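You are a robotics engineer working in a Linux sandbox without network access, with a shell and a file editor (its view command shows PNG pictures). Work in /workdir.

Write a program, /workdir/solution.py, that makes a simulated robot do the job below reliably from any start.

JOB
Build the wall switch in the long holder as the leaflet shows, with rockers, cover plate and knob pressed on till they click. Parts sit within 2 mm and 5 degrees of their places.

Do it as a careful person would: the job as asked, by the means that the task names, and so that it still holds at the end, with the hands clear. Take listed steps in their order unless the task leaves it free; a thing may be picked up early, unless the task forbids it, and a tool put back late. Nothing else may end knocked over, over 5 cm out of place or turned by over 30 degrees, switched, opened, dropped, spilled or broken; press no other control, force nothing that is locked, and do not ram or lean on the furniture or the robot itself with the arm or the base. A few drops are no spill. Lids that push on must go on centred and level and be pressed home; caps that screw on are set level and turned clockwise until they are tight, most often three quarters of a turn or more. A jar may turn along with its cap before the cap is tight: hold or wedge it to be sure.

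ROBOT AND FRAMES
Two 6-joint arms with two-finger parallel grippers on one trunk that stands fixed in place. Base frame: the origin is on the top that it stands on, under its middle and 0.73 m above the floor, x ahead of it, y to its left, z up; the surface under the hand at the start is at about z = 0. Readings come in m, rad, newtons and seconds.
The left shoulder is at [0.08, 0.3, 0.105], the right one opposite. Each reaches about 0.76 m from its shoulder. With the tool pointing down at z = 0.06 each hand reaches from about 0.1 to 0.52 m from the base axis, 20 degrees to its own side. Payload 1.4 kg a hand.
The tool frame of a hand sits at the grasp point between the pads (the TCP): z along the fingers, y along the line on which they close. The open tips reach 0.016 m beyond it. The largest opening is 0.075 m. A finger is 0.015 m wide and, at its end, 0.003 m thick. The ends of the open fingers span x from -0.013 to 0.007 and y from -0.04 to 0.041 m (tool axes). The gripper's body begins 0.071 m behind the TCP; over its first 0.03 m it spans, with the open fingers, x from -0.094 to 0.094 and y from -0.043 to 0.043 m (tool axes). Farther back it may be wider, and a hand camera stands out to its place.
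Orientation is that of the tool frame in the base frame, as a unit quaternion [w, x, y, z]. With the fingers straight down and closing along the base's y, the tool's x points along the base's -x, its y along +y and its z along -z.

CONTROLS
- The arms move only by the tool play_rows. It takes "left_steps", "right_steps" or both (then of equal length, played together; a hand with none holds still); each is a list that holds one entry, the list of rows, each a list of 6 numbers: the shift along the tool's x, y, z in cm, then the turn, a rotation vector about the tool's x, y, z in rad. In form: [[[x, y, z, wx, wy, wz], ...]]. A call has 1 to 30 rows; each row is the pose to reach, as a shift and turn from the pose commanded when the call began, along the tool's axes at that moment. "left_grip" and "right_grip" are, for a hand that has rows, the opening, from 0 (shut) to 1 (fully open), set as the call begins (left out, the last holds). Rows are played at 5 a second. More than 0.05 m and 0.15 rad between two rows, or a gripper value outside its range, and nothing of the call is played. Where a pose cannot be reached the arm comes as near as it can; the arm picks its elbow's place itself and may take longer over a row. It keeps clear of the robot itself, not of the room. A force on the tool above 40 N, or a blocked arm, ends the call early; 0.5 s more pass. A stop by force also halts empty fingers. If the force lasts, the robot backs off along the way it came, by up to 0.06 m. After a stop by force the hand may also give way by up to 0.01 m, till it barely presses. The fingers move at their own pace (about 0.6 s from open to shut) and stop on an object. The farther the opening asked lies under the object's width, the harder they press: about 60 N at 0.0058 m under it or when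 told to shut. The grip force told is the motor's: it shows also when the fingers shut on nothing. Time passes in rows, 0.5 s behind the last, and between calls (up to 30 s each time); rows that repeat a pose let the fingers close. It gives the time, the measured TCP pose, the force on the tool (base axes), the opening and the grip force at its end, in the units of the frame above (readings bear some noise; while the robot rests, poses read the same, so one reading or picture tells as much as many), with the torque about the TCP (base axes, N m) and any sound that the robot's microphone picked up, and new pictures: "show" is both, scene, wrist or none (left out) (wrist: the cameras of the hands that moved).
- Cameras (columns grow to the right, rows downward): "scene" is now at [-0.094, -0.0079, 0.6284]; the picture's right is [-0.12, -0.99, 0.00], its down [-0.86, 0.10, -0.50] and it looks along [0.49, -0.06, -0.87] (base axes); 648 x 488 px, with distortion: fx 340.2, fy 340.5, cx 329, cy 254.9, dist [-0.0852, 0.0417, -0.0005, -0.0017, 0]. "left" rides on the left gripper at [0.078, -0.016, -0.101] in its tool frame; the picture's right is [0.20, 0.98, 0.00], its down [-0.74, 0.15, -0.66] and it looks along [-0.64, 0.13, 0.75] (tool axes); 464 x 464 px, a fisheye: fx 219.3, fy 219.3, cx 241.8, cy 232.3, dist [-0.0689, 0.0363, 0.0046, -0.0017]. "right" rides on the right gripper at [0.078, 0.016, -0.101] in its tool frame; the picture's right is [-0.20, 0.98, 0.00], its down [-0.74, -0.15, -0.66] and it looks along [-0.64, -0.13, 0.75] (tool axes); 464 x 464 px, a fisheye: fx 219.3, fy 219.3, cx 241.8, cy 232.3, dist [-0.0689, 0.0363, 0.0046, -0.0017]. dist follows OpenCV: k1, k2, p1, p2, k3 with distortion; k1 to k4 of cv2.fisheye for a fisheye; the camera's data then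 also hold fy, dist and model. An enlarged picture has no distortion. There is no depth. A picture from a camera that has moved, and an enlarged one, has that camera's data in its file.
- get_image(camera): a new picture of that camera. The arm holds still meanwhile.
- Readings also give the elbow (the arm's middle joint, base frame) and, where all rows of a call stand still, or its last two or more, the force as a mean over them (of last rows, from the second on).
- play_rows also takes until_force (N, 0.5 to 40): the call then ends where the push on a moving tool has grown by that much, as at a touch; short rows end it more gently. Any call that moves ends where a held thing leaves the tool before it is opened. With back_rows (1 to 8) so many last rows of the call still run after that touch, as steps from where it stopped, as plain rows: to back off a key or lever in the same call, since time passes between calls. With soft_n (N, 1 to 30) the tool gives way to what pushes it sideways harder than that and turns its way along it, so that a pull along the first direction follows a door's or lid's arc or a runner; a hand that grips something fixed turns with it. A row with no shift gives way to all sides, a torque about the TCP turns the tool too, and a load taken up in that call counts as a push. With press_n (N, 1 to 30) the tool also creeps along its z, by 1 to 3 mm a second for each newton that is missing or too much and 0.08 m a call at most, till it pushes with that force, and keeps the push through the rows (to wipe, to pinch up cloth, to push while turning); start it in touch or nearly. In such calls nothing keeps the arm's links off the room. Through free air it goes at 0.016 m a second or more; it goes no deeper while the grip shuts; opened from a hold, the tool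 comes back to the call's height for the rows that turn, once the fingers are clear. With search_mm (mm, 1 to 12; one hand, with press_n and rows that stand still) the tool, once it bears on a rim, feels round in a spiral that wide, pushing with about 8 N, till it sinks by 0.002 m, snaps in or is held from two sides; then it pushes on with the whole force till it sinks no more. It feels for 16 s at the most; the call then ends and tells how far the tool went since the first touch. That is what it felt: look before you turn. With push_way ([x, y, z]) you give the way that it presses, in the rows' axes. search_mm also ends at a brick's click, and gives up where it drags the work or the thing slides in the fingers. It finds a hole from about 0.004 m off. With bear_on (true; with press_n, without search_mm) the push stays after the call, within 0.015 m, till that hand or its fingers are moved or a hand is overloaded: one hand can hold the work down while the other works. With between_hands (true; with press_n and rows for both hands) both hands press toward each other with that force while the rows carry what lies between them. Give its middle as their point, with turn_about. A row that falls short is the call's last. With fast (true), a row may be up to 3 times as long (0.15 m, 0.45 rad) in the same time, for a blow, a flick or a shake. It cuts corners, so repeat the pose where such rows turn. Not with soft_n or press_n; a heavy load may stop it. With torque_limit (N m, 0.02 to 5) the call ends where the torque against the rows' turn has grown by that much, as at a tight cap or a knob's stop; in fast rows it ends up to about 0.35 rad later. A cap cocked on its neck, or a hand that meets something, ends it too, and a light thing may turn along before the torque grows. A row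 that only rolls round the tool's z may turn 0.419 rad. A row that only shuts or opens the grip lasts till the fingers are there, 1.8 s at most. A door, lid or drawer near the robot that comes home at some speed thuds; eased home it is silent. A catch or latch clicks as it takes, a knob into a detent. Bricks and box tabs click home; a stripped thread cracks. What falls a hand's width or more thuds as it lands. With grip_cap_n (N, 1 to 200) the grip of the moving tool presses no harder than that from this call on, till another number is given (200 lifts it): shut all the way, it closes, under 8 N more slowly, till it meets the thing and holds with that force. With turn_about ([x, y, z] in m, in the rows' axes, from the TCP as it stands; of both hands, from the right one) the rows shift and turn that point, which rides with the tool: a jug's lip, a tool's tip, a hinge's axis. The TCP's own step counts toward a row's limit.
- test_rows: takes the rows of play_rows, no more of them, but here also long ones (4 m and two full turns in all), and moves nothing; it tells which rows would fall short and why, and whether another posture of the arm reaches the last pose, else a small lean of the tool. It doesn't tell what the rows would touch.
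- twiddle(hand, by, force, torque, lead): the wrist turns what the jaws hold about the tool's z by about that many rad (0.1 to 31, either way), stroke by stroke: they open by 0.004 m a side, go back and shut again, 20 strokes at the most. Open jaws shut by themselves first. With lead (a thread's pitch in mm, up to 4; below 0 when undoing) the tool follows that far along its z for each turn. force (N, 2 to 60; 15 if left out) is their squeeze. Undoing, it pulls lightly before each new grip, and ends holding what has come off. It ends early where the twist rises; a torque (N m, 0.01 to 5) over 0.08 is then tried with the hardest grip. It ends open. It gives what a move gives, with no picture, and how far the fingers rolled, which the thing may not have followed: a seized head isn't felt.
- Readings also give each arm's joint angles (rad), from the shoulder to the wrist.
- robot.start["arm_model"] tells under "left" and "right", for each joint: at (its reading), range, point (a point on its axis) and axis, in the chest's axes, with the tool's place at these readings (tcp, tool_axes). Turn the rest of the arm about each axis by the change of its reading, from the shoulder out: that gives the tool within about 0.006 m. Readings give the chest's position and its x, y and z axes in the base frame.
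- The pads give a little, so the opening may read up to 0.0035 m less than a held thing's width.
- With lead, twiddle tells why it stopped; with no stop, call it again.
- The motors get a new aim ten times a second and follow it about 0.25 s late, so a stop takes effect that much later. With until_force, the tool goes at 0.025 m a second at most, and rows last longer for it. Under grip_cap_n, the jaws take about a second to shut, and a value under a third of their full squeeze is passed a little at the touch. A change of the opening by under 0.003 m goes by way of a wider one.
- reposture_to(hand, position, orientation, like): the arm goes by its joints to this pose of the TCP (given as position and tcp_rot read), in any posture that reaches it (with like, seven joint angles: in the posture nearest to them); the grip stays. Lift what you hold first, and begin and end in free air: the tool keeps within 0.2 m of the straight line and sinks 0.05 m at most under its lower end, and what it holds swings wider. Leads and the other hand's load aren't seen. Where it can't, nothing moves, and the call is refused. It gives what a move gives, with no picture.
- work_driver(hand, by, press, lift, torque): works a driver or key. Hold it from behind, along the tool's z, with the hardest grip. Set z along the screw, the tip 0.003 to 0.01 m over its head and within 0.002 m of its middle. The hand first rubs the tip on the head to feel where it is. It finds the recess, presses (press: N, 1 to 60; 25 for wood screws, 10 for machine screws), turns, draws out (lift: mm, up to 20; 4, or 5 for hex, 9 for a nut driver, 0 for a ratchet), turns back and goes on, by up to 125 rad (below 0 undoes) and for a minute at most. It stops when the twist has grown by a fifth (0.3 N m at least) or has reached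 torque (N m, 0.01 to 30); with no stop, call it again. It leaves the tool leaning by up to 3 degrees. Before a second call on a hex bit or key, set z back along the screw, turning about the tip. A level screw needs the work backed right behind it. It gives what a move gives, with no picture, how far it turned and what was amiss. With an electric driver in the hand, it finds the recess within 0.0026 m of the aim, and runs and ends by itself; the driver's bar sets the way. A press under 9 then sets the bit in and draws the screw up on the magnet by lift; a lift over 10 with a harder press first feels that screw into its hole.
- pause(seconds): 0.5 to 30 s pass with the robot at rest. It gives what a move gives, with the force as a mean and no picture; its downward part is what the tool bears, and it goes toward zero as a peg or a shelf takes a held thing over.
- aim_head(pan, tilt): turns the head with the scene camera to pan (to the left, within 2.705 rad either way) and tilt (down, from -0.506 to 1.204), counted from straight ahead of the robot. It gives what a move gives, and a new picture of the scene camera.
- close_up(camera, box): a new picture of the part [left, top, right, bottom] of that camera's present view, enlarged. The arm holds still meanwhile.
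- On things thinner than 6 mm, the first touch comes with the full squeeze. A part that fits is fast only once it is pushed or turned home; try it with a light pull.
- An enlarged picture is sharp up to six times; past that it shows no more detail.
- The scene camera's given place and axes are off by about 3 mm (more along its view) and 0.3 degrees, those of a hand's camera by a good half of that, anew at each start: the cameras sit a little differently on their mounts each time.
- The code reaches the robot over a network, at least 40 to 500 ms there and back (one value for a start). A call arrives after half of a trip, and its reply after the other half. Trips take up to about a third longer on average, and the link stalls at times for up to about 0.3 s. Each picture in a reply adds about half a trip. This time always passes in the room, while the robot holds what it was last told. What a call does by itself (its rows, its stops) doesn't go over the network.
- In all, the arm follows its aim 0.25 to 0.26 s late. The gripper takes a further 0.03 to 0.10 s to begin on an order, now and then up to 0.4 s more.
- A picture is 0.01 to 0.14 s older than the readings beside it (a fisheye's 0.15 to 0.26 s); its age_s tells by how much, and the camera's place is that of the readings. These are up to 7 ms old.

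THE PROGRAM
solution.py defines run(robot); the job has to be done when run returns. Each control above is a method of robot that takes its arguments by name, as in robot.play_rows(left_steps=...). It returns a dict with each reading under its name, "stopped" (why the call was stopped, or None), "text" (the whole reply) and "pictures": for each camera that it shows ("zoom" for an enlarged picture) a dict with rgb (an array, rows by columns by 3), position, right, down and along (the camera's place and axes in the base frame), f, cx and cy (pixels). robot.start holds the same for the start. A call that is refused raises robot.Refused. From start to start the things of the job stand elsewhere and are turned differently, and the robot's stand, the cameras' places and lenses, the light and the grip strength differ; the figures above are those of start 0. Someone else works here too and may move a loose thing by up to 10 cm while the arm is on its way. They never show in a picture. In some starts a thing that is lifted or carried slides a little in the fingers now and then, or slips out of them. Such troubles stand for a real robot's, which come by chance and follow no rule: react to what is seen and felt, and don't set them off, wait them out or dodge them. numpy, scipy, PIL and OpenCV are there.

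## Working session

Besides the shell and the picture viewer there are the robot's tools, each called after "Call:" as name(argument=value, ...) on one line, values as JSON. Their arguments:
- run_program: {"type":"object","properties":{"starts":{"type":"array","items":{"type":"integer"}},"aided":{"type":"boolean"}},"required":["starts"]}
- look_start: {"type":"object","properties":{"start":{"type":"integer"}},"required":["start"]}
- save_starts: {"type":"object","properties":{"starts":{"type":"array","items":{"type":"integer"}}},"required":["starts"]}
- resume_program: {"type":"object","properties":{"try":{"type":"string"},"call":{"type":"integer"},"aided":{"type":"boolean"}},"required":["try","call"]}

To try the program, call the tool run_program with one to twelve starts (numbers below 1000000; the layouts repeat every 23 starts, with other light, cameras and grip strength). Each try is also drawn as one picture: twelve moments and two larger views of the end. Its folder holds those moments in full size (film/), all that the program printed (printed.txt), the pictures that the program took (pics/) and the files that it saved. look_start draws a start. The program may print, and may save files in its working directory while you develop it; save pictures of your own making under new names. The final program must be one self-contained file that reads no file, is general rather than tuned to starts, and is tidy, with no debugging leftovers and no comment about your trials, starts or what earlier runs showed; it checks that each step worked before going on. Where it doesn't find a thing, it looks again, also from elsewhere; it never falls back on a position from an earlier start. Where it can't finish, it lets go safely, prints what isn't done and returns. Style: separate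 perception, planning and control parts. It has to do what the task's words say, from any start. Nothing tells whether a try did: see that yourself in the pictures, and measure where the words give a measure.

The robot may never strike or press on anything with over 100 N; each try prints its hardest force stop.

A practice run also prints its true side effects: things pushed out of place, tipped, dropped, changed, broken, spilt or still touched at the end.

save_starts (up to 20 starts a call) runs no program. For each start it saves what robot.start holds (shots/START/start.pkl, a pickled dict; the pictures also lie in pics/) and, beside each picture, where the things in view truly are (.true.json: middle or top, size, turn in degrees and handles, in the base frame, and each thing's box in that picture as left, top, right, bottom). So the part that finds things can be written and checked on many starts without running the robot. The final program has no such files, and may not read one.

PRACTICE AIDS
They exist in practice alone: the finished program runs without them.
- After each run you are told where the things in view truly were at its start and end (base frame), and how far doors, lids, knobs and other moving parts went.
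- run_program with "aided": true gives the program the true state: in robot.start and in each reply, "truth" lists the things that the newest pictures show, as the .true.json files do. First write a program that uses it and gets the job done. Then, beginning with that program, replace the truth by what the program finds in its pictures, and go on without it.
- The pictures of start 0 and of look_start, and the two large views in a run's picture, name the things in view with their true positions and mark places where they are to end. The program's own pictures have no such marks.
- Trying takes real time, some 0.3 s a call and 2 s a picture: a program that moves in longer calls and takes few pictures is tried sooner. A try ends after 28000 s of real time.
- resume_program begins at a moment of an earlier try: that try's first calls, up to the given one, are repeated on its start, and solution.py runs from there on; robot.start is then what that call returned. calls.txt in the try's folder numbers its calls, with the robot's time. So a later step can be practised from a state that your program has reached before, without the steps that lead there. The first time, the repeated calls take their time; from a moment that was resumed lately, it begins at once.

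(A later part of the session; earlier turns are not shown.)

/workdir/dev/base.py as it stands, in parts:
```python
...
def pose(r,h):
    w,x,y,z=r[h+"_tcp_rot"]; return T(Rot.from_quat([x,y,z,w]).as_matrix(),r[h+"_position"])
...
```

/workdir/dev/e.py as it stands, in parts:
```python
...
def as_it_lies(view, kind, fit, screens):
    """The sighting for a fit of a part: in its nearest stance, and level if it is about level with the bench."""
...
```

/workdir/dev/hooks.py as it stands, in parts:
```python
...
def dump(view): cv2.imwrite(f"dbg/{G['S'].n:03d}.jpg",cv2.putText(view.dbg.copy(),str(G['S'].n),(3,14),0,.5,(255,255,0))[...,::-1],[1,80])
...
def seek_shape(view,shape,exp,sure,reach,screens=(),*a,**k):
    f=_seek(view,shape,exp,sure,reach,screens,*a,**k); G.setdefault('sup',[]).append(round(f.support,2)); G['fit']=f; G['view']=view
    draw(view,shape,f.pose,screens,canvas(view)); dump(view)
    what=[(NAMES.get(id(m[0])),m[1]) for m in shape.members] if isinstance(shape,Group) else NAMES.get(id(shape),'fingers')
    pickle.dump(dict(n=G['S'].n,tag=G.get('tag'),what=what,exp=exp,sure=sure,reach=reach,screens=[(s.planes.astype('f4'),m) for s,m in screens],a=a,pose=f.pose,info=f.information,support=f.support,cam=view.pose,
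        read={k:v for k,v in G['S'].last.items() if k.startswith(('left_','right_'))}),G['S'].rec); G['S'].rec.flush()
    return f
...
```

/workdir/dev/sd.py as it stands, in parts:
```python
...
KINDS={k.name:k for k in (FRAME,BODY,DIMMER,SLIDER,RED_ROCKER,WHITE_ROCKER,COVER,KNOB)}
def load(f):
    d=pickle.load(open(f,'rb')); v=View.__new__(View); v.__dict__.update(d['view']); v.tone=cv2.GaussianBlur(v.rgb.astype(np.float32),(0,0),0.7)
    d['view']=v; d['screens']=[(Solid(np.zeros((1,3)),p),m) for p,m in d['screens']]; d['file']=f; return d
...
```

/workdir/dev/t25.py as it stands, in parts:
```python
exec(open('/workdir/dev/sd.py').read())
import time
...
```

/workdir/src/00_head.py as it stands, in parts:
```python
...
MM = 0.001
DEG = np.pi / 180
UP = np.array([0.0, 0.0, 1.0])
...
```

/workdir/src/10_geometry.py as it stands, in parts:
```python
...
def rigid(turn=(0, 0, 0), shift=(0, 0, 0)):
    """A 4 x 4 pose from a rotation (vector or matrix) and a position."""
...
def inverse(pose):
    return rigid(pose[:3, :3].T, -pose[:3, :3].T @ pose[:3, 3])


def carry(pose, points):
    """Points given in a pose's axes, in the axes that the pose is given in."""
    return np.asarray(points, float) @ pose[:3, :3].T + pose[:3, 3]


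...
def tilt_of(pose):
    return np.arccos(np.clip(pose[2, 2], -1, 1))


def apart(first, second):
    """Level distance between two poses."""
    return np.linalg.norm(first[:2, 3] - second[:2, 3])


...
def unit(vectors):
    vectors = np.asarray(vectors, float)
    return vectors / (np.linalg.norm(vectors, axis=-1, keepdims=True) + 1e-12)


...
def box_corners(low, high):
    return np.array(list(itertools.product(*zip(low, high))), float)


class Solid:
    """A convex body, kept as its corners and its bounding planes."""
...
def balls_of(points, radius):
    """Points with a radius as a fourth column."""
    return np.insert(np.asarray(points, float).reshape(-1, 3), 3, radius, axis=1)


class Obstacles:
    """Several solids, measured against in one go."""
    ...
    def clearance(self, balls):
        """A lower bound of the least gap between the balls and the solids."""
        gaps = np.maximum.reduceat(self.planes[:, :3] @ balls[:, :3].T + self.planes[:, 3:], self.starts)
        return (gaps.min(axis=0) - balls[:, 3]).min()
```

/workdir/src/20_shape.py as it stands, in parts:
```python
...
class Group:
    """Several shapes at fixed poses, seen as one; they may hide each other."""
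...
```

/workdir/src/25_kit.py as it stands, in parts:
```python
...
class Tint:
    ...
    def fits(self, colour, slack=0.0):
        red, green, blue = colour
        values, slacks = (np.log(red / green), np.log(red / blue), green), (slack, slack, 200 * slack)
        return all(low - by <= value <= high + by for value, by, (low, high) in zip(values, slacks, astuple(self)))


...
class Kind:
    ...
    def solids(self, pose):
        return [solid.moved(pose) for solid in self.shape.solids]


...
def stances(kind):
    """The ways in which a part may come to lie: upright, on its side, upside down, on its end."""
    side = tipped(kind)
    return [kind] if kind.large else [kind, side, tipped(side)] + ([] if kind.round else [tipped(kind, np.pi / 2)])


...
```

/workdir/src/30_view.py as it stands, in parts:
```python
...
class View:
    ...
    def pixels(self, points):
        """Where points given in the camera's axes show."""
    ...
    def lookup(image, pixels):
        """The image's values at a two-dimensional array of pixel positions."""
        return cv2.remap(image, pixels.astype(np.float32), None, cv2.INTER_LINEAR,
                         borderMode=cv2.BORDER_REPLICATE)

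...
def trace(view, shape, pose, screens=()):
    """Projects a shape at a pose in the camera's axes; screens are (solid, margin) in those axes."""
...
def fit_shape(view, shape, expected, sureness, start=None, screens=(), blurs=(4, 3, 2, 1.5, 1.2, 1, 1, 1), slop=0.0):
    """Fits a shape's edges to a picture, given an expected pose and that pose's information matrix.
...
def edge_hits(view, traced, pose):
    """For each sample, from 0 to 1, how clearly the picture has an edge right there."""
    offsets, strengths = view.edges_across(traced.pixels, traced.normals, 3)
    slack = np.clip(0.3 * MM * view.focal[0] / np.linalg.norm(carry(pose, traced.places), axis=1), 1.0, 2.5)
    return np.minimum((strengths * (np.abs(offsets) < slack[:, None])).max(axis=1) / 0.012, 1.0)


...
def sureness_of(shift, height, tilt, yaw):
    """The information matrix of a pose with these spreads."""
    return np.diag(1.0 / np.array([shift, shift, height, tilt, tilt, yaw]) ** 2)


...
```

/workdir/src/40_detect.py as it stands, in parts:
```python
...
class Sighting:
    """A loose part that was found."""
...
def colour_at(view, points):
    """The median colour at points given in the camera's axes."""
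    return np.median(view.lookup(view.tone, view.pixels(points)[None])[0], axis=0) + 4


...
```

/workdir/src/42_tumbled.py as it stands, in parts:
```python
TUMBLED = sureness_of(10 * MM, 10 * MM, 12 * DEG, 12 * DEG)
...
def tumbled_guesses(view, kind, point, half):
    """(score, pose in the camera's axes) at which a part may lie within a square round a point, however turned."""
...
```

Call:
run_program(starts=[0,1,3,4,5,6,49,52], aided=true)

```text
start 0: the program ran to its end; ended at 704 s after 289 calls; force stops 0; side effects: none; picture: runs/021_start0/film.png
truly, at the start (base frame, m): switch frame middle [0.132, 0.119, 0.006], turned -91.0 degrees; switch body middle [0.206, -0.08, 0.01], turned -129.0 degrees; contact slider middle [0.205, -0.167, 0.006], turned 99.0 degrees; switch body middle [0.237, 0.099, 0.01], turned 144.0 degrees; contact slider middle [0.431, -0.345, 0.006], turned 171.0 degrees; switch body middle [0.148, -0.259, 0.01], turned -5.0 degrees; contact slider middle [0.422, -0.102, 0.006], turned -59.0 degrees; dimmer module middle [0.408, 0.064, 0.015], turned 163.0 degrees; red rocker middle [0.323, -0.252, 0.006], turned 119.0 degrees; white rocker middle [0.399, -0.242, 0.006], turned 116.0 degrees; white rocker middle [0.211, -0.345, 0.006], turned 20.0 degrees; cover plate middle [0.363, 0.182, 0.004], turned 81.0 degrees; dimmer knob middle [0.332, -0.178, 0.008], turned 77.0 degrees; contact deck middle [0.37, -0.47, 0.008], turned -85.0 degrees; contact deck middle [0.465, -0.47, 0.008], turned -96.0 degrees; contact deck middle [0.275, -0.47, 0.008], turned -93.0 degrees
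truly, at the end (base frame, m): switch frame middle [0.315, -0.005, 0.017], turned -90.0 degrees; switch body middle [0.316, 0.007, 0.024], turned -90.0 degrees; contact slider middle [0.205, -0.167, 0.006], turned 99.0 degrees; switch body middle [0.315, 0.033, 0.024], turned 89.0 degrees; contact slider middle [0.431, -0.345, 0.006], turned 171.0 degrees; switch body middle [0.316, -0.018, 0.024], turned 90.0 degrees; contact slider middle [0.422, -0.102, 0.006], turned -59.0 degrees; dimmer module middle [0.502, 0.114, 0.015], turned -24.0 degrees; red rocker middle [0.323, -0.252, 0.006], turned 119.0 degrees; white rocker middle [0.399, -0.242, 0.006], turned 116.0 degrees; white rocker middle [0.211, -0.345, 0.006], turned 20.0 degrees; cover plate middle [0.363, 0.182, 0.004], turned 81.0 degrees; dimmer knob middle [0.332, -0.178, 0.008], turned 77.0 degrees; contact deck middle [0.275, -0.47, 0.008], turned -93.0 degrees; rear plate middle [0.275, -0.59, 0.041], turned -86.0 degrees; contact deck middle [0.37, -0.47, 0.008], turned -85.0 degrees
switch frame: dropped
dimmer module: dropped
dimmer module: no dimmer module was found within reach
dimmer module: the dimmer module lies otherwise than it seemed
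dimmer module: the dimmer module lies otherwise than it seemed
dimmer module: the dimmer module is not where it was seen
dimmer module: the dimmer module lies otherwise than it seemed
dimmer module: no dimmer module was found within reach
dimmer module: the dimmer module lies otherwise than it seemed
dimmer module: the dimmer module lies otherwise than it seemed
dimmer module: no dimmer module was found within reach
dimmer module: the dimmer module lies otherwise than it seemed
dimmer module: the dimmer module lies otherwise than it seemed
Stopped: the dimmer module could not be fitted.
Not fitted: dimmer module, contact slider, contact slider, contact slider, red rocker, white rocker, white rocker, cover plate, dimmer knob

start 1: the program ran to its end; ended at 431 s after 176 calls; force stops 0; side effects: none; picture: runs/021_start1/film.png
truly, at the start (base frame, m): switch frame middle [0.176, 0.229, 0.006], turned -11.0 degrees; switch body middle [0.4, -0.168, 0.01], turned 124.0 degrees; contact slider middle [0.198, 0.014, 0.006], turned -135.0 degrees; switch body middle [0.333, -0.034, 0.01], turned -63.0 degrees; contact slider middle [0.31, -0.256, 0.006], turned 89.0 degrees; switch body middle [0.142, 0.057, 0.01], turned 52.0 degrees; contact slider middle [0.293, -0.102, 0.006], turned 117.0 degrees; dimmer module middle [0.483, -0.24, 0.015], turned -107.0 degrees; red rocker middle [0.222, 0.072, 0.006], turned 20.0 degrees; white rocker middle [0.198, -0.199, 0.006], turned -140.0 degrees; white rocker middle [0.45, 0.008, 0.006], turned -178.0 degrees; cover plate middle [0.348, 0.311, 0.004], turned -91.0 degrees; dimmer knob middle [0.235, -0.09, 0.008], turned 19.0 degrees; contact deck middle [0.37, -0.37, 0.008], turned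 -85.0 degrees; contact deck middle [0.465, -0.37, 0.008], turned -96.0 degrees; contact deck middle [0.275, -0.37, 0.008], turned -93.0 degrees
truly, at the end (base frame, m): switch frame middle [0.315, 0.095, 0.017], turned -90.0 degrees; switch body middle [0.38, 0.027, 0.01], turned -175.0 degrees; contact slider middle [0.198, 0.014, 0.006], turned -135.0 degrees; switch body middle [0.316, 0.132, 0.024], turned -90.0 degrees; contact slider middle [0.31, -0.256, 0.006], turned 89.0 degrees; switch body middle [0.142, 0.057, 0.01], turned 52.0 degrees; contact slider middle [0.293, -0.102, 0.006], turned 117.0 degrees; dimmer module middle [0.483, -0.24, 0.015], turned -107.0 degrees; red rocker middle [0.222, 0.072, 0.006], turned 20.0 degrees; white rocker middle [0.198, -0.199, 0.006], turned -140.0 degrees; white rocker middle [0.45, 0.008, 0.006], turned -178.0 degrees; cover plate middle [0.348, 0.311, 0.004], turned -91.0 degrees; dimmer knob middle [0.235, -0.09, 0.008], turned 19.0 degrees; rear plate middle [0.275, -0.49, 0.041], turned -86.0 degrees; contact deck middle [0.275, -0.37, 0.008], turned -93.0 degrees; front plate middle [0.37, -0.49, 0.009], turned -95.0 degrees
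switch body: dropped
switch body: the switch body lies otherwise than it seemed
switch body: the switch body lies otherwise than it seemed
switch body: no switch body was found within reach
switch body: the switch body lies otherwise than it seemed
switch body: the switch body lies otherwise than it seemed
switch body: the switch body lies otherwise than it seemed
switch body: no switch body was found within reach
switch body: the switch body lies otherwise than it seemed
switch body: the switch body lies otherwise than it seemed
switch body: the switch body lies otherwise than it seemed
switch body: no switch body was found within reach
Stopped: the switch body could not be fitted.
Not fitted: switch body, switch body, dimmer module, contact slider, contact slider, contact slider, red rocker, white rocker, white rocker, cover plate, dimmer knob

start 3: the program ran to its end; ended at 1018 s after 488 calls; force stops 0; side effects: none; picture: runs/021_start3/film.png
truly, at the start (base frame, m): switch frame middle [0.164, 0.203, 0.006], turned -4.0 degrees; switch body middle [0.216, -0.01, 0.01], turned 139.0 degrees; contact slider middle [0.289, -0.183, 0.006], turned 8.0 degrees; switch body middle [0.443, -0.326, 0.01], turned -152.0 degrees; contact slider middle [0.213, -0.158, 0.006], turned 158.0 degrees; switch body middle [0.16, -0.223, 0.01], turned 173.0 degrees; contact slider middle [0.348, -0.145, 0.006], turned 170.0 degrees; dimmer module middle [0.419, -0.106, 0.015], turned -8.0 degrees; red rocker middle [0.09, -0.096, 0.006], turned 174.0 degrees; white rocker middle [0.177, 0.104, 0.006], turned -116.0 degrees; white rocker middle [0.421, 0.048, 0.006], turned 179.0 degrees; cover plate middle [0.356, 0.194, 0.004], turned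 -132.0 degrees; dimmer knob middle [0.236, -0.201, 0.008], turned -78.0 degrees; contact deck middle [0.37, -0.47, 0.008], turned -85.0 degrees; contact deck middle [0.465, -0.47, 0.008], turned -96.0 degrees; contact deck middle [0.275, -0.47, 0.008], turned -93.0 degrees
truly, at the end (base frame, m): switch frame middle [0.315, -0.005, 0.017], turned -90.0 degrees; switch body middle [0.316, 0.033, 0.024], turned 90.0 degrees; switch body middle [0.315, -0.017, 0.024], turned -90.0 degrees; switch body middle [0.315, 0.008, 0.024], turned -90.0 degrees; dimmer module middle [0.315, -0.042, 0.029], turned 90.0 degrees; red rocker middle [0.316, 0.033, 0.039], turned 90.0 degrees; white rocker middle [0.315, 0.008, 0.039], turned -90.0 degrees; white rocker middle [0.315, -0.017, 0.039], turned 89.0 degrees; cover plate middle [0.315, -0.005, 0.027], turned -90.0 degrees; dimmer knob middle [0.315, -0.042, 0.042], turned 17.0 degrees; contact deck middle [0.275, -0.47, 0.008], turned -93.0 degrees; rear plate middle [0.275, -0.59, 0.041], turned -86.0 degrees; contact deck middle [0.37, -0.47, 0.008], turned -85.0 degrees; front plate middle [0.37, -0.59, 0.009], turned -95.0 degrees; contact deck middle [0.465, -0.47, 0.008], turned -96.0 degrees; marking plate middle [0.465, -0.59, 0.004], turned -83.0 degrees
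switch frame: the left arm was stopped: stopped in row 3 (left hand): the held thing left the tool; the commanded pose is now the measured one
switch frame: dropped
switch body: dropped
dimmer module: dropped
contact slider: dropped
contact slider: the contact slider is not where it was seen
cover plate: dropped
cover plate: the cover plate cannot be made out in the fingers
dimmer knob: dropped
The wall switch is built.

start 4: the program ran to its end; ended at 794 s after 283 calls; force stops 0; side effects: none; picture: runs/021_start4/film.png
truly, at the start (base frame, m): switch frame middle [0.14, 0.178, 0.006], turned -17.0 degrees; switch body middle [0.262, 0.17, 0.01], turned 40.0 degrees; contact slider middle [0.348, -0.103, 0.006], turned -108.0 degrees; switch body middle [0.036, -0.17, 0.01], turned -76.0 degrees; contact slider middle [0.41, -0.041, 0.006], turned 165.0 degrees; switch body middle [0.266, -0.104, 0.01], turned -91.0 degrees; contact slider middle [0.408, -0.24, 0.006], turned 167.0 degrees; dimmer module middle [0.145, -0.017, 0.015], turned 71.0 degrees; red rocker middle [0.198, 0.055, 0.006], turned -60.0 degrees; white rocker middle [0.45, 0.056, 0.006], turned -79.0 degrees; white rocker middle [0.474, -0.321, 0.006], turned 132.0 degrees; cover plate middle [0.382, 0.27, 0.004], turned -28.0 degrees; dimmer knob middle [0.465, -0.266, 0.008], turned -157.0 degrees; contact deck middle [0.37, -0.42, 0.008], turned -85.0 degrees; contact deck middle [0.465, -0.42, 0.008], turned -96.0 degrees; contact deck middle [0.275, -0.42, 0.008], turned -93.0 degrees
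truly, at the end (base frame, m): switch frame middle [0.315, 0.045, 0.017], turned -90.0 degrees; switch body middle [0.316, 0.083, 0.024], turned 90.0 degrees; contact slider middle [0.348, -0.103, 0.006], turned -108.0 degrees; switch body middle [0.316, 0.033, 0.024], turned -90.0 degrees; contact slider middle [0.41, -0.041, 0.006], turned 165.0 degrees; switch body middle [0.316, 0.058, 0.024], turned -89.0 degrees; contact slider middle [0.408, -0.24, 0.006], turned 167.0 degrees; dimmer module middle [0.227, 0.033, 0.011], turned -81.0 degrees; red rocker middle [0.198, 0.055, 0.006], turned -60.0 degrees; white rocker middle [0.45, 0.056, 0.006], turned -79.0 degrees; white rocker middle [0.474, -0.321, 0.006], turned 132.0 degrees; cover plate middle [0.382, 0.27, 0.004], turned -28.0 degrees; dimmer knob middle [0.465, -0.266, 0.008], turned -157.0 degrees; rear plate middle [0.275, -0.54, 0.041], turned -86.0 degrees; contact deck middle [0.275, -0.42, 0.008], turned -93.0 degrees; front plate middle [0.37, -0.54, 0.009], turned -95.0 degrees
switch frame: the switch frame has shifted too far in the fingers
switch body: the left arm was stopped: it has no room there
dimmer module: dropped
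dimmer module: the dimmer module lies otherwise than it seemed
dimmer module: no dimmer module was found within reach
dimmer module: the dimmer module is not where it was seen
dimmer module: the dimmer module lies otherwise than it seemed
dimmer module: no dimmer module was found within reach
dimmer module: the dimmer module lies otherwise than it seemed
dimmer module: the dimmer module lies otherwise than it seemed
dimmer module: the dimmer module lies otherwise than it seemed
dimmer module: no dimmer module was found within reach
dimmer module: the dimmer module lies otherwise than it seemed
dimmer module: the dimmer module is not where it was seen
Stopped: the dimmer module could not be fitted.
Not fitted: dimmer module, contact slider, contact slider, contact slider, red rocker, white rocker, white rocker, cover plate, dimmer knob

start 5: the program ran to its end; ended at 421 s after 164 calls; force stops 0; side effects: none; picture: runs/021_start5/film.png
truly, at the start (base frame, m): switch frame middle [0.225, 0.461, 0.006], turned 71.0 degrees; switch body middle [0.137, 0.163, 0.01], turned 141.0 degrees; contact slider middle [0.153, 0.27, 0.006], turned -145.0 degrees; switch body middle [0.331, -0.099, 0.01], turned 8.0 degrees; contact slider middle [0.376, 0.056, 0.006], turned 94.0 degrees; switch body middle [0.227, 0.004, 0.01], turned -172.0 degrees; contact slider middle [0.42, 0.171, 0.006], turned -119.0 degrees; dimmer module middle [0.432, -0.145, 0.015], turned 1.0 degrees; red rocker middle [0.369, -0.195, 0.006], turned 115.0 degrees; white rocker middle [0.443, 0.033, 0.006], turned -126.0 degrees; white rocker middle [0.299, 0.055, 0.006], turned -156.0 degrees; cover plate middle [0.427, 0.461, 0.004], turned 51.0 degrees; dimmer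 knob middle [0.21, -0.109, 0.008], turned -179.0 degrees; contact deck middle [0.37, -0.27, 0.008], turned -85.0 degrees; contact deck middle [0.465, -0.27, 0.008], turned -96.0 degrees; front plate middle [0.37, -0.39, 0.009], turned -95.0 degrees
truly, at the end (base frame, m): switch frame middle [0.315, 0.195, 0.017], turned 90.0 degrees; switch body middle [0.137, 0.163, 0.01], turned 141.0 degrees; contact slider middle [0.153, 0.27, 0.006], turned -145.0 degrees; switch body middle [0.331, -0.099, 0.01], turned 8.0 degrees; contact slider middle [0.376, 0.056, 0.006], turned 94.0 degrees; switch body middle [0.307, 0.163, 0.034], turned -90.0 degrees; contact slider middle [0.42, 0.171, 0.006], turned -119.0 degrees; dimmer module middle [0.432, -0.145, 0.015], turned 1.0 degrees; red rocker middle [0.369, -0.195, 0.006], turned 115.0 degrees; white rocker middle [0.443, 0.033, 0.006], turned -126.0 degrees; white rocker middle [0.299, 0.055, 0.006], turned -156.0 degrees; cover plate middle [0.427, 0.461, 0.004], turned 51.0 degrees; dimmer knob middle [0.21, -0.109, 0.008], turned -179.0 degrees; rear plate middle [0.275, -0.39, 0.041], turned -86.0 degrees; contact deck middle [0.275, -0.27, 0.008], turned -93.0 degrees; front plate middle [0.37, -0.39, 0.009], turned -95.0 degrees
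switch frame: dropped
switch body: the switch body is not where it was seen
switch body: dropped
switch body: the switch body lies otherwise than it seemed
switch body: the switch body is not in the fingers
switch body: the switch body is not in the fingers
switch body: the switch body lies otherwise than it seemed
switch body: the switch body is not where it was seen
switch body: the switch body lies otherwise than it seemed
switch body: the switch body lies otherwise than it seemed
switch body: the switch body lies otherwise than it seemed
switch body: the switch body lies otherwise than it seemed
switch body: the switch body lies otherwise than it seemed
Stopped: the switch body could not be fitted.
Not fitted: switch body, switch body, switch body, dimmer module, contact slider, contact slider, contact slider, red rocker, white rocker, white rocker, cover plate, dimmer knob

start 6: the program ran to its end; ended at 817 s after 308 calls; force stops 0; side effects: none; picture: runs/021_start6/film.png
truly, at the start (base frame, m): switch frame middle [0.214, 0.241, 0.006], turned 166.0 degrees; switch body middle [0.344, -0.118, 0.01], turned -155.0 degrees; contact slider middle [0.362, 0.238, 0.006], turned 163.0 degrees; switch body middle [0.066, -0.098, 0.01], turned -158.0 degrees; contact slider middle [0.426, 0.03, 0.006], turned -6.0 degrees; switch body middle [0.255, -0.198, 0.01], turned 117.0 degrees; contact slider middle [0.206, -0.12, 0.006], turned 2.0 degrees; dimmer module middle [0.421, -0.111, 0.015], turned -118.0 degrees; red rocker middle [0.275, -0.099, 0.006], turned 140.0 degrees; white rocker middle [0.418, 0.206, 0.006], turned 170.0 degrees; white rocker middle [0.202, 0.101, 0.006], turned 10.0 degrees; cover plate middle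 [0.414, 0.419, 0.004], turned -46.0 degrees; dimmer knob middle [0.245, -0.273, 0.008], turned -172.0 degrees; contact deck middle [0.37, -0.37, 0.008], turned -85.0 degrees; contact deck middle [0.465, -0.37, 0.008], turned -96.0 degrees; contact deck middle [0.275, -0.37, 0.008], turned -93.0 degrees
truly, at the end (base frame, m): switch frame middle [0.315, 0.095, 0.017], turned 90.0 degrees; switch body middle [0.315, 0.082, 0.024], turned -90.0 degrees; contact slider middle [0.362, 0.238, 0.006], turned 163.0 degrees; switch body middle [0.315, 0.132, 0.024], turned -90.0 degrees; contact slider middle [0.426, 0.03, 0.006], turned -6.0 degrees; switch body middle [0.315, 0.108, 0.024], turned -90.0 degrees; contact slider middle [0.206, -0.12, 0.006], turned 2.0 degrees; dimmer module middle [0.299, -0.068, 0.011], turned -90.0 degrees; red rocker middle [0.274, -0.101, 0.006], turned 140.0 degrees; white rocker middle [0.418, 0.206, 0.006], turned 170.0 degrees; white rocker middle [0.202, 0.101, 0.006], turned 10.0 degrees; cover plate middle [0.414, 0.419, 0.004], turned -46.0 degrees; dimmer knob middle [0.245, -0.273, 0.008], turned -172.0 degrees; rear plate middle [0.275, -0.49, 0.041], turned -86.0 degrees; contact deck middle [0.275, -0.37, 0.008], turned -93.0 degrees; front plate middle [0.37, -0.49, 0.009], turned -95.0 degrees
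dimmer module: dropped
dimmer module: no dimmer module was found within reach
dimmer module: no dimmer module was found within reach
dimmer module: no dimmer module was found within reach
dimmer module: no dimmer module was found within reach
dimmer module: the dimmer module lies otherwise than it seemed
dimmer module: no dimmer module was found within reach
dimmer module: the dimmer module lies otherwise than it seemed
dimmer module: the dimmer module is not where it was seen
dimmer module: no dimmer module was found within reach
dimmer module: the dimmer module is not where it was seen
dimmer module: the dimmer module is not where it was seen
Stopped: the dimmer module could not be fitted.
Not fitted: dimmer module, contact slider, contact slider, contact slider, red rocker, white rocker, white rocker, cover plate, dimmer knob

start 49: the program ran to its end; ended at 692 s after 299 calls; force stops 0; side effects: none; picture: runs/021_start49/film.png
truly, at the start (base frame, m): switch frame middle [0.164, 0.203, 0.006], turned -4.0 degrees; switch body middle [0.216, -0.01, 0.01], turned 139.0 degrees; contact slider middle [0.289, -0.183, 0.006], turned 8.0 degrees; switch body middle [0.443, -0.326, 0.01], turned -152.0 degrees; contact slider middle [0.213, -0.158, 0.006], turned 158.0 degrees; switch body middle [0.16, -0.223, 0.01], turned 173.0 degrees; contact slider middle [0.348, -0.145, 0.006], turned 170.0 degrees; dimmer module middle [0.419, -0.106, 0.015], turned -8.0 degrees; red rocker middle [0.09, -0.096, 0.006], turned 174.0 degrees; white rocker middle [0.177, 0.104, 0.006], turned -116.0 degrees; white rocker middle [0.421, 0.048, 0.006], turned 179.0 degrees; cover plate middle [0.356, 0.194, 0.004], turned -132.0 degrees;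 dimmer knob middle [0.236, -0.201, 0.008], turned -78.0 degrees; contact deck middle [0.37, -0.47, 0.008], turned -85.0 degrees; contact deck middle [0.465, -0.47, 0.008], turned -96.0 degrees; contact deck middle [0.275, -0.47, 0.008], turned -93.0 degrees
truly, at the end (base frame, m): switch frame middle [0.315, -0.005, 0.017], turned -90.0 degrees; switch body middle [0.315, 0.033, 0.024], turned 90.0 degrees; contact slider middle [0.157, -0.142, 0.006], turned 30.0 degrees; switch body middle [0.316, -0.017, 0.024], turned -90.0 degrees; contact slider middle [0.213, -0.158, 0.006], turned 158.0 degrees; switch body middle [0.315, 0.007, 0.024], turned 90.0 degrees; contact slider middle [0.218, -0.122, 0.006], turned 150.0 degrees; dimmer module middle [0.405, -0.084, 0.011], turned 134.0 degrees; red rocker middle [0.09, -0.096, 0.006], turned 174.0 degrees; white rocker middle [0.177, 0.104, 0.006], turned -116.0 degrees; white rocker middle [0.421, 0.048, 0.006], turned 179.0 degrees; cover plate middle [0.356, 0.194, 0.004], turned -132.0 degrees; dimmer knob middle [0.236, -0.201, 0.008], turned -78.0 degrees; contact deck middle [0.275, -0.47, 0.008], turned -93.0 degrees; rear plate middle [0.275, -0.59, 0.041], turned -86.0 degrees; contact deck middle [0.37, -0.47, 0.008], turned -85.0 degrees
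switch frame: dropped
switch body: dropped
dimmer module: dropped
dimmer module: no dimmer module was found within reach
dimmer module: the dimmer module lies otherwise than it seemed
dimmer module: the dimmer module lies otherwise than it seemed
dimmer module: the dimmer module lies otherwise than it seemed
dimmer module: the dimmer module lies otherwise than it seemed
dimmer module: the dimmer module lies otherwise than it seemed
dimmer module: no dimmer module was found within reach
dimmer module: the dimmer module lies otherwise than it seemed
dimmer module: the dimmer module lies otherwise than it seemed
Stopped: the dimmer module could not be fitted.
Not fitted: dimmer module, contact slider, contact slider, contact slider, red rocker, white rocker, white rocker, cover plate, dimmer knob

start 52: the program ran to its end; ended at 757 s after 296 calls; force stops 0; side effects: none; picture: runs/021_start52/film.png
truly, at the start (base frame, m): switch frame middle [0.214, 0.241, 0.006], turned 166.0 degrees; switch body middle [0.344, -0.118, 0.01], turned -155.0 degrees; contact slider middle [0.362, 0.238, 0.006], turned 163.0 degrees; switch body middle [0.066, -0.098, 0.01], turned -158.0 degrees; contact slider middle [0.426, 0.03, 0.006], turned -6.0 degrees; switch body middle [0.255, -0.198, 0.01], turned 117.0 degrees; contact slider middle [0.206, -0.12, 0.006], turned 2.0 degrees; dimmer module middle [0.421, -0.111, 0.015], turned -118.0 degrees; red rocker middle [0.275, -0.099, 0.006], turned 140.0 degrees; white rocker middle [0.418, 0.206, 0.006], turned 170.0 degrees; white rocker middle [0.202, 0.101, 0.006], turned 10.0 degrees; cover plate middle [0.414, 0.419, 0.004], turned -46.0 degrees; dimmer knob middle [0.245, -0.273, 0.008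], turned -172.0 degrees; contact deck middle [0.37, -0.37, 0.008], turned -85.0 degrees; contact deck middle [0.465, -0.37, 0.008], turned -96.0 degrees; contact deck middle [0.275, -0.37, 0.008], turned -93.0 degrees
truly, at the end (base frame, m): switch frame middle [0.315, 0.095, 0.017], turned 90.0 degrees; switch body middle [0.315, 0.108, 0.024], turned 90.0 degrees; contact slider middle [0.362, 0.238, 0.006], turned 163.0 degrees; switch body middle [0.315, 0.133, 0.024], turned -90.0 degrees; contact slider middle [0.426, 0.03, 0.006], turned -6.0 degrees; switch body middle [0.315, 0.083, 0.024], turned -90.0 degrees; contact slider middle [0.206, -0.12, 0.006], turned 2.0 degrees; dimmer module middle [0.37, -0.044, 0.011], turned 151.0 degrees; red rocker middle [0.275, -0.099, 0.006], turned 140.0 degrees; white rocker middle [0.418, 0.206, 0.006], turned 170.0 degrees; white rocker middle [0.202, 0.101, 0.006], turned 10.0 degrees; cover plate middle [0.414, 0.419, 0.004], turned -46.0 degrees; dimmer knob middle [0.245, -0.273, 0.008], turned -172.0 degrees; rear plate middle [0.275, -0.49, 0.041], turned -86.0 degrees; contact deck middle [0.275, -0.37, 0.008], turned -93.0 degrees; front plate middle [0.37, -0.49, 0.009], turned -95.0 degrees
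switch frame: dropped
switch body: dropped
dimmer module: dropped
dimmer module: the dimmer module is not where it was seen
dimmer module: the dimmer module is not where it was seen
dimmer module: the dimmer module lies otherwise than it seemed
dimmer module: the dimmer module lies otherwise than it seemed
dimmer module: the dimmer module is not where it was seen
dimmer module: the dimmer module lies otherwise than it seemed
dimmer module: the dimmer module is not where it was seen
dimmer module: the dimmer module lies otherwise than it seemed
dimmer module: no dimmer module was found within reach
dimmer module: the dimmer module lies otherwise than it seemed
dimmer module: the dimmer module is not where it was seen
Stopped: the dimmer module could not be fitted.
Not fitted: dimmer module, contact slider, contact slider, contact slider, red rocker, white rocker, white rocker, cover plate, dimmer knob
```

```bash
cd /workdir; for s in 0 1 6; do echo "--- $s"; tac runs/021_start$s/log.txt | sed '/DROP/q' | tac | grep -E 'DROP|tumbled|HUNTED|LEG|SETBACK in loc|got' | cut -d' ' -f1,3- | sed -E 's/ +/ /g; s/tumbled //; s/ open.*cost//;s/SETBACK in locate : the//' | cut -c1-130 | head -24; done
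```

```text
--- 0
181 == DROP dimmer module 79
188 head module 310,-39 z29 t16 0.80 merit 92 3s
190 hand module/inv 309,-38,92 z5 t13 0.75 merit 62 2s
190 hand module 307,-42 z25 t12 0.72 merit 54 2s
190 HUNTED ['module/inv 309,-38,92 z5 t13 0.75'] truth [([0.502, 0.114, 0.015], -24.0, 0)]
190 LEG None 0.8s
205 LEG None 0.9s
206 head module/end 315,-42,-2 z11 t5 0.79 merit 50 3s
208 hand module/inv 317,-54,89 z-12 t12 0.78 merit 51 2s
208 hand module/side 309,-43,90 z23 t2 0.74 merit 74 2s
208 HUNTED ['module/side 309,-43,90 z23 t2 0.74'] truth [([0.502, 0.114, 0.015], -24.0, 0)]
208 LEG left module/side 309,-43,90 z23 t2 0.74 turn -0 lean 45 cant 0 2.4 0.0s
212 hand None None 2s
212 hand module/side 319,-34,-88 z23 t22 0.70 merit 45 2s
212 LEG right module/side 319,-34,-88 z23 t22 0.70 turn -0 lean 45 cant 0 3.0 0.0s
217 hand None None 2s
217 hand module/inv 319,-38,92 z13 t4 0.77 merit 70 2s
217 LEG left module/inv 319,-38,92 z13 t4 0.77 turn -0 lean 45 cant 0 4.5 2.3s
222 hand None None 2s
222 hand None None 2s
232 head module/inv 309,20,0 z-44 t17 0.78 merit 50 3s
234 hand None None 2s
234 hand module/side 311,51,90 z12 t1 0.68 merit 50 2s
234 HUNTED ['module/side 311,51,90 z12 t1 0.68'] truth [([0.502, 0.114, 0.015], -24.0, 0)]
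--- 1
82 == DROP switch body 81
89 head body/end 316,132,-167 z9 t23 0.73 merit 71 4s
91 hand body/side 306,162,-90 z25 t2 0.77 merit 53 3s
91 hand body 314,131 z24 t13 0.74 merit 139 2s
91 HUNTED ['body 314,131 z24 t13 0.74'] truth [([0.38, 0.027, 0.01], -175.0, 0), ([0.316, 0.132, 0.024], -90.0, 0), ([0.142, 0.057
91 LEG left body 314,131 z24 t13 0.74 turn 0 lean -0 cant 0 0.0 0.1s
93 hand body/side 309,105,-92 z14 t8 0.69 merit 53 2s
93 hand body/side 306,143,90 z9 t12 0.81 merit 43 2s
93 LEG right body/side 309,105,-92 z14 t8 0.69 turn -0 lean 45 cant 0 5.5 1.7s
98 hand body/side 315,121,-91 z2 t23 0.71 merit 91 2s
98 hand body/side 314,73,89 z5 t42 0.91 merit 66 2s
98 LEG None 1.0s
114 LEG None 1.0s
115 head body/end 315,132,-166 z10 t23 0.71 merit 61 3s
117 hand body/side 306,162,-90 z25 t2 0.76 merit 53 3s
117 hand body 314,130 z24 t13 0.76 merit 154 3s
117 HUNTED ['body 314,130 z24 t13 0.76'] truth [([0.38, 0.027, 0.01], -175.0, 0), ([0.316, 0.132, 0.024], -90.0, 0), ([0.142, 0.05
117 LEG left body 314,130 z24 t13 0.76 turn 0 lean -0 cant 0 0.3 0.1s
119 hand body/side 309,105,-92 z15 t7 0.72 merit 60 2s
119 hand body/inv 314,129,90 z32 t21 0.78 merit 54 2s
119 LEG right body/side 309,105,-92 z15 t7 0.72 turn -0 lean 45 cant 0 5.5 2.8s
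124 hand body/side 317,144,86 z14 t16 0.79 merit 89 2s
124 hand body/side 314,86,-91 z9 t21 0.75 merit 108 2s
124 LEG left body/side 314,86,-91 z9 t21 0.75 turn -175 lean 21 cant -13 13.4 RELAY [220. -40. -90.] 3.2s
--- 6
150 == DROP dimmer module 51
157 head module/inv 271,77,-0 z10 t36 0.78 merit 38 3s
159 hand module/inv 278,108,-180 z-1 t26 0.75 merit 54 2s
159 hand module/inv 278,108,0 z25 t44 0.71 merit 48 2s
159 HUNTED ['module/inv 278,108,-180 z-1 t26 0.75'] truth [([0.299, -0.068, 0.011], -90.0, 90)]
159 LEG None 1.0s
174 LEG None 1.0s
176 head module/inv 258,109,-1 z39 t44 0.75 merit 49 3s
178 hand module/inv 277,88,1 z4 t32 0.74 merit 46 2s
178 hand module 197,101 0.85 merit 102 2s
178 HUNTED ['module 197,101 0.85'] truth [([0.299, -0.068, 0.011], -90.0, 90)]
178 LEG None 1.1s
193 LEG None 1.1s
194 head module/inv 270,94,2 z2 t12 0.74 merit 50 3s
196 hand module/inv 277,129,179 z-1 t27 0.74 merit 53 2s
196 hand module/inv 259,130,-179 z34 t41 0.74 merit 52 3s
196 HUNTED ['module/inv 277,129,179 z-1 t27 0.74'] truth [([0.299, -0.068, 0.011], -90.0, 90)]
196 LEG None 4.5s
211 LEG None 3.6s
212 head module/inv 270,94,2 z2 t12 0.74 merit 50 3s
214 hand None None 2s
214 hand module/inv 271,145,3 z-2 t16 0.79 merit 54 2s
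214 HUNTED ['module/inv 271,145,3 z-2 t16 0.79'] truth [([0.299, -0.068, 0.011], -90.0, 90)]
214 LEG None 8.7s
```

```bash
cd /workdir; export OMP_NUM_THREADS=1 OPENBLAS_NUM_THREADS=1; cat > dev/tum.py <<'EOF'
"""data set of fallen-part searches"""
exec(open('/workdir/dev/sd.py').read())
import os,time
class Up(pickle.Unpickler):
    def persistent_load(s,i): return None if i=='spy' else eval(i[1:])
TUM=sorted(glob.glob('/workdir/runs/02?_*/tum/*.pkl'))
def tload(f):
    d=load(f); run=f[:f.index('/tum/')]; n=int(f[-7:-4]); d['kind']=k=KINDS[d['kind']]
    m=max(x for x in (int(os.path.basename(s)[:-4]) for s in glob.glob(run+'/state/*.pkl')) if x<n)
    d['bench']=b=Up(open(f'{run}/state/{m}.pkl','rb')).load().bench
    keep=[p for p in b.loose if p.kind.upright is not k]+[Sighting(stances(KINDS[a])[s],P,1) for a,s,P in d['others'] if a==k.name and not any(np.allclose(P,x.pose,atol=.002) for x in b.filled)]
    b.loose=keep; d['cam']='hand' if d['view'].width<500 else 'head'; v=d['view']
    T=[t for t in d['truth'] if t['name']==k.name and not any(o.kind.upright is k and np.linalg.norm(carry(o.pose,o.kind.size*UP/2)-t['centre'])<(.0085 if o in b.filled else .02) for o in b.filled+b.loose)]
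    d['T']=[t for t in T if np.linalg.norm(np.cross(unit(d['point']-v.pose[:3,3]),t['centre']-v.pose[:3,3]))<1.2*d['half']-k.radius*.7]; d['allT']=T
    d['name']=f[14:17]+'_'+f[23:-4].replace('/tum','')
    return d
def is_true(d,mid):
    e=d['view'].pose[:3,3]; return any(np.linalg.norm(np.cross(unit(mid-e),t['centre']-e))<.014 for t in d['allT'])
EOF
cat > dev/t26.py <<'EOF'
exec(open('/workdir/dev/tum.py').read())
def work(f):
    d=tload(f); v,k,b=d['view'],d['kind'],d['bench']; tc=inverse(v.pose)
    known=[t for t in b.filled+b.loose if apart(t.pose,rigid(shift=d['point']))<1.5*d['half']+t.kind.radius]
    grp=Group((t.kind.shape,t.pose,1.0) for t in known) if known else None
    if d['cam']=='hand' and b.seats[0] in known:
        O=b.holder; g2=Group((t.kind.shape,inverse(O)@t.pose,1.0) for t in b.filled)
        ft=seek_shape(v,g2,tc@O,sureness_of(.004,.003,.015,.015),.01,d['screens'])
        if ft.support>.55: v.pose=O@inverse(ft.pose); tc=inverse(v.pose)
    kt=trace(v,grp,tc) if grp else None; obs=Obstacles([Solid(box_corners((-2,-2,-1),(2,2,0))),*(grp.solids if grp else ())])
    c=k.shape.solids[0].corners; core=np.vstack([s*c+(1-s)*c.mean(0) for s in (.25,.5,.75)]); out=[]
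    G=[p for s,p in sorted(tumbled_guesses(v,k,d['point'],d['half']),key=lambda g:-g[0]) if k.tint.fits(colour_at(v,carry(p,core)),.15)]
    for i,p in enumerate(G[:250]):
        blur=max(1.5,(3 if k.large else 1.5)*MM*v.focal[0]/np.linalg.norm(p[:3,3]))
        fit=fit_shape(v,k.shape,p,TUMBLED,screens=d['screens'],blurs=np.geomspace(blur,.9,9))
        if fit.support<.62 or fit.share<.5: continue
        tr=trace(v,k.shape,fit.pose,d['screens']); sc=v.focal[0]*MM/np.linalg.norm(fit.pose[:3,3]); W=v.pose@fit.pose
        near=np.where(np.abs(tr.normals@kt.normals.T)>.9,cdist(tr.pixels,kt.pixels),1e3).min(1)/sc if kt and len(kt.index) else np.full(len(tr.index),99.)
        crowd=np.maximum(1-cdist(tr.pixels,tr.pixels)/(2*sc),0).sum(1); s=as_it_lies(v,k,fit,d['screens'])
        cols=v.lookup(v.tone,v.pixels(carry(fit.pose,core))[None])[0]+4
        out.append(dict(rank=i,sup=fit.support,w=2*np.sqrt(tr.weights)/crowd,h=edge_hits(v,tr,fit.pose),near=near,cols=cols,merit=s.merit,tilt=tilt_of(s.pose)/DEG,W=W,pose=fit.pose,
            true=is_true(d,carry(W,k.size*UP/2)),pen=-1000*obs.clearance(balls_of(carry(W,np.vstack([core,c])),0)),stance=stances(k).index(s.kind)))
    return dict(file=f,name=d['name'],cam=d['cam'],kind=k.name,T=d['T'],out=out)
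from multiprocessing import Pool
old={r['file']:r for r in pickle.load(open('/workdir/dev/t26.pkl','rb'))} if os.path.exists('/workdir/dev/t26.pkl') else {}
R=list(old.values())+Pool(2).map(work,[f for f in TUM if f not in old],1); pickle.dump(R,open('/workdir/dev/t26.pkl','wb')); print(len(R))
EOF
time python dev/t26.py
```

```text
196
real	9m19.077s
user	18m19.780s
sys	0m0.775s
```

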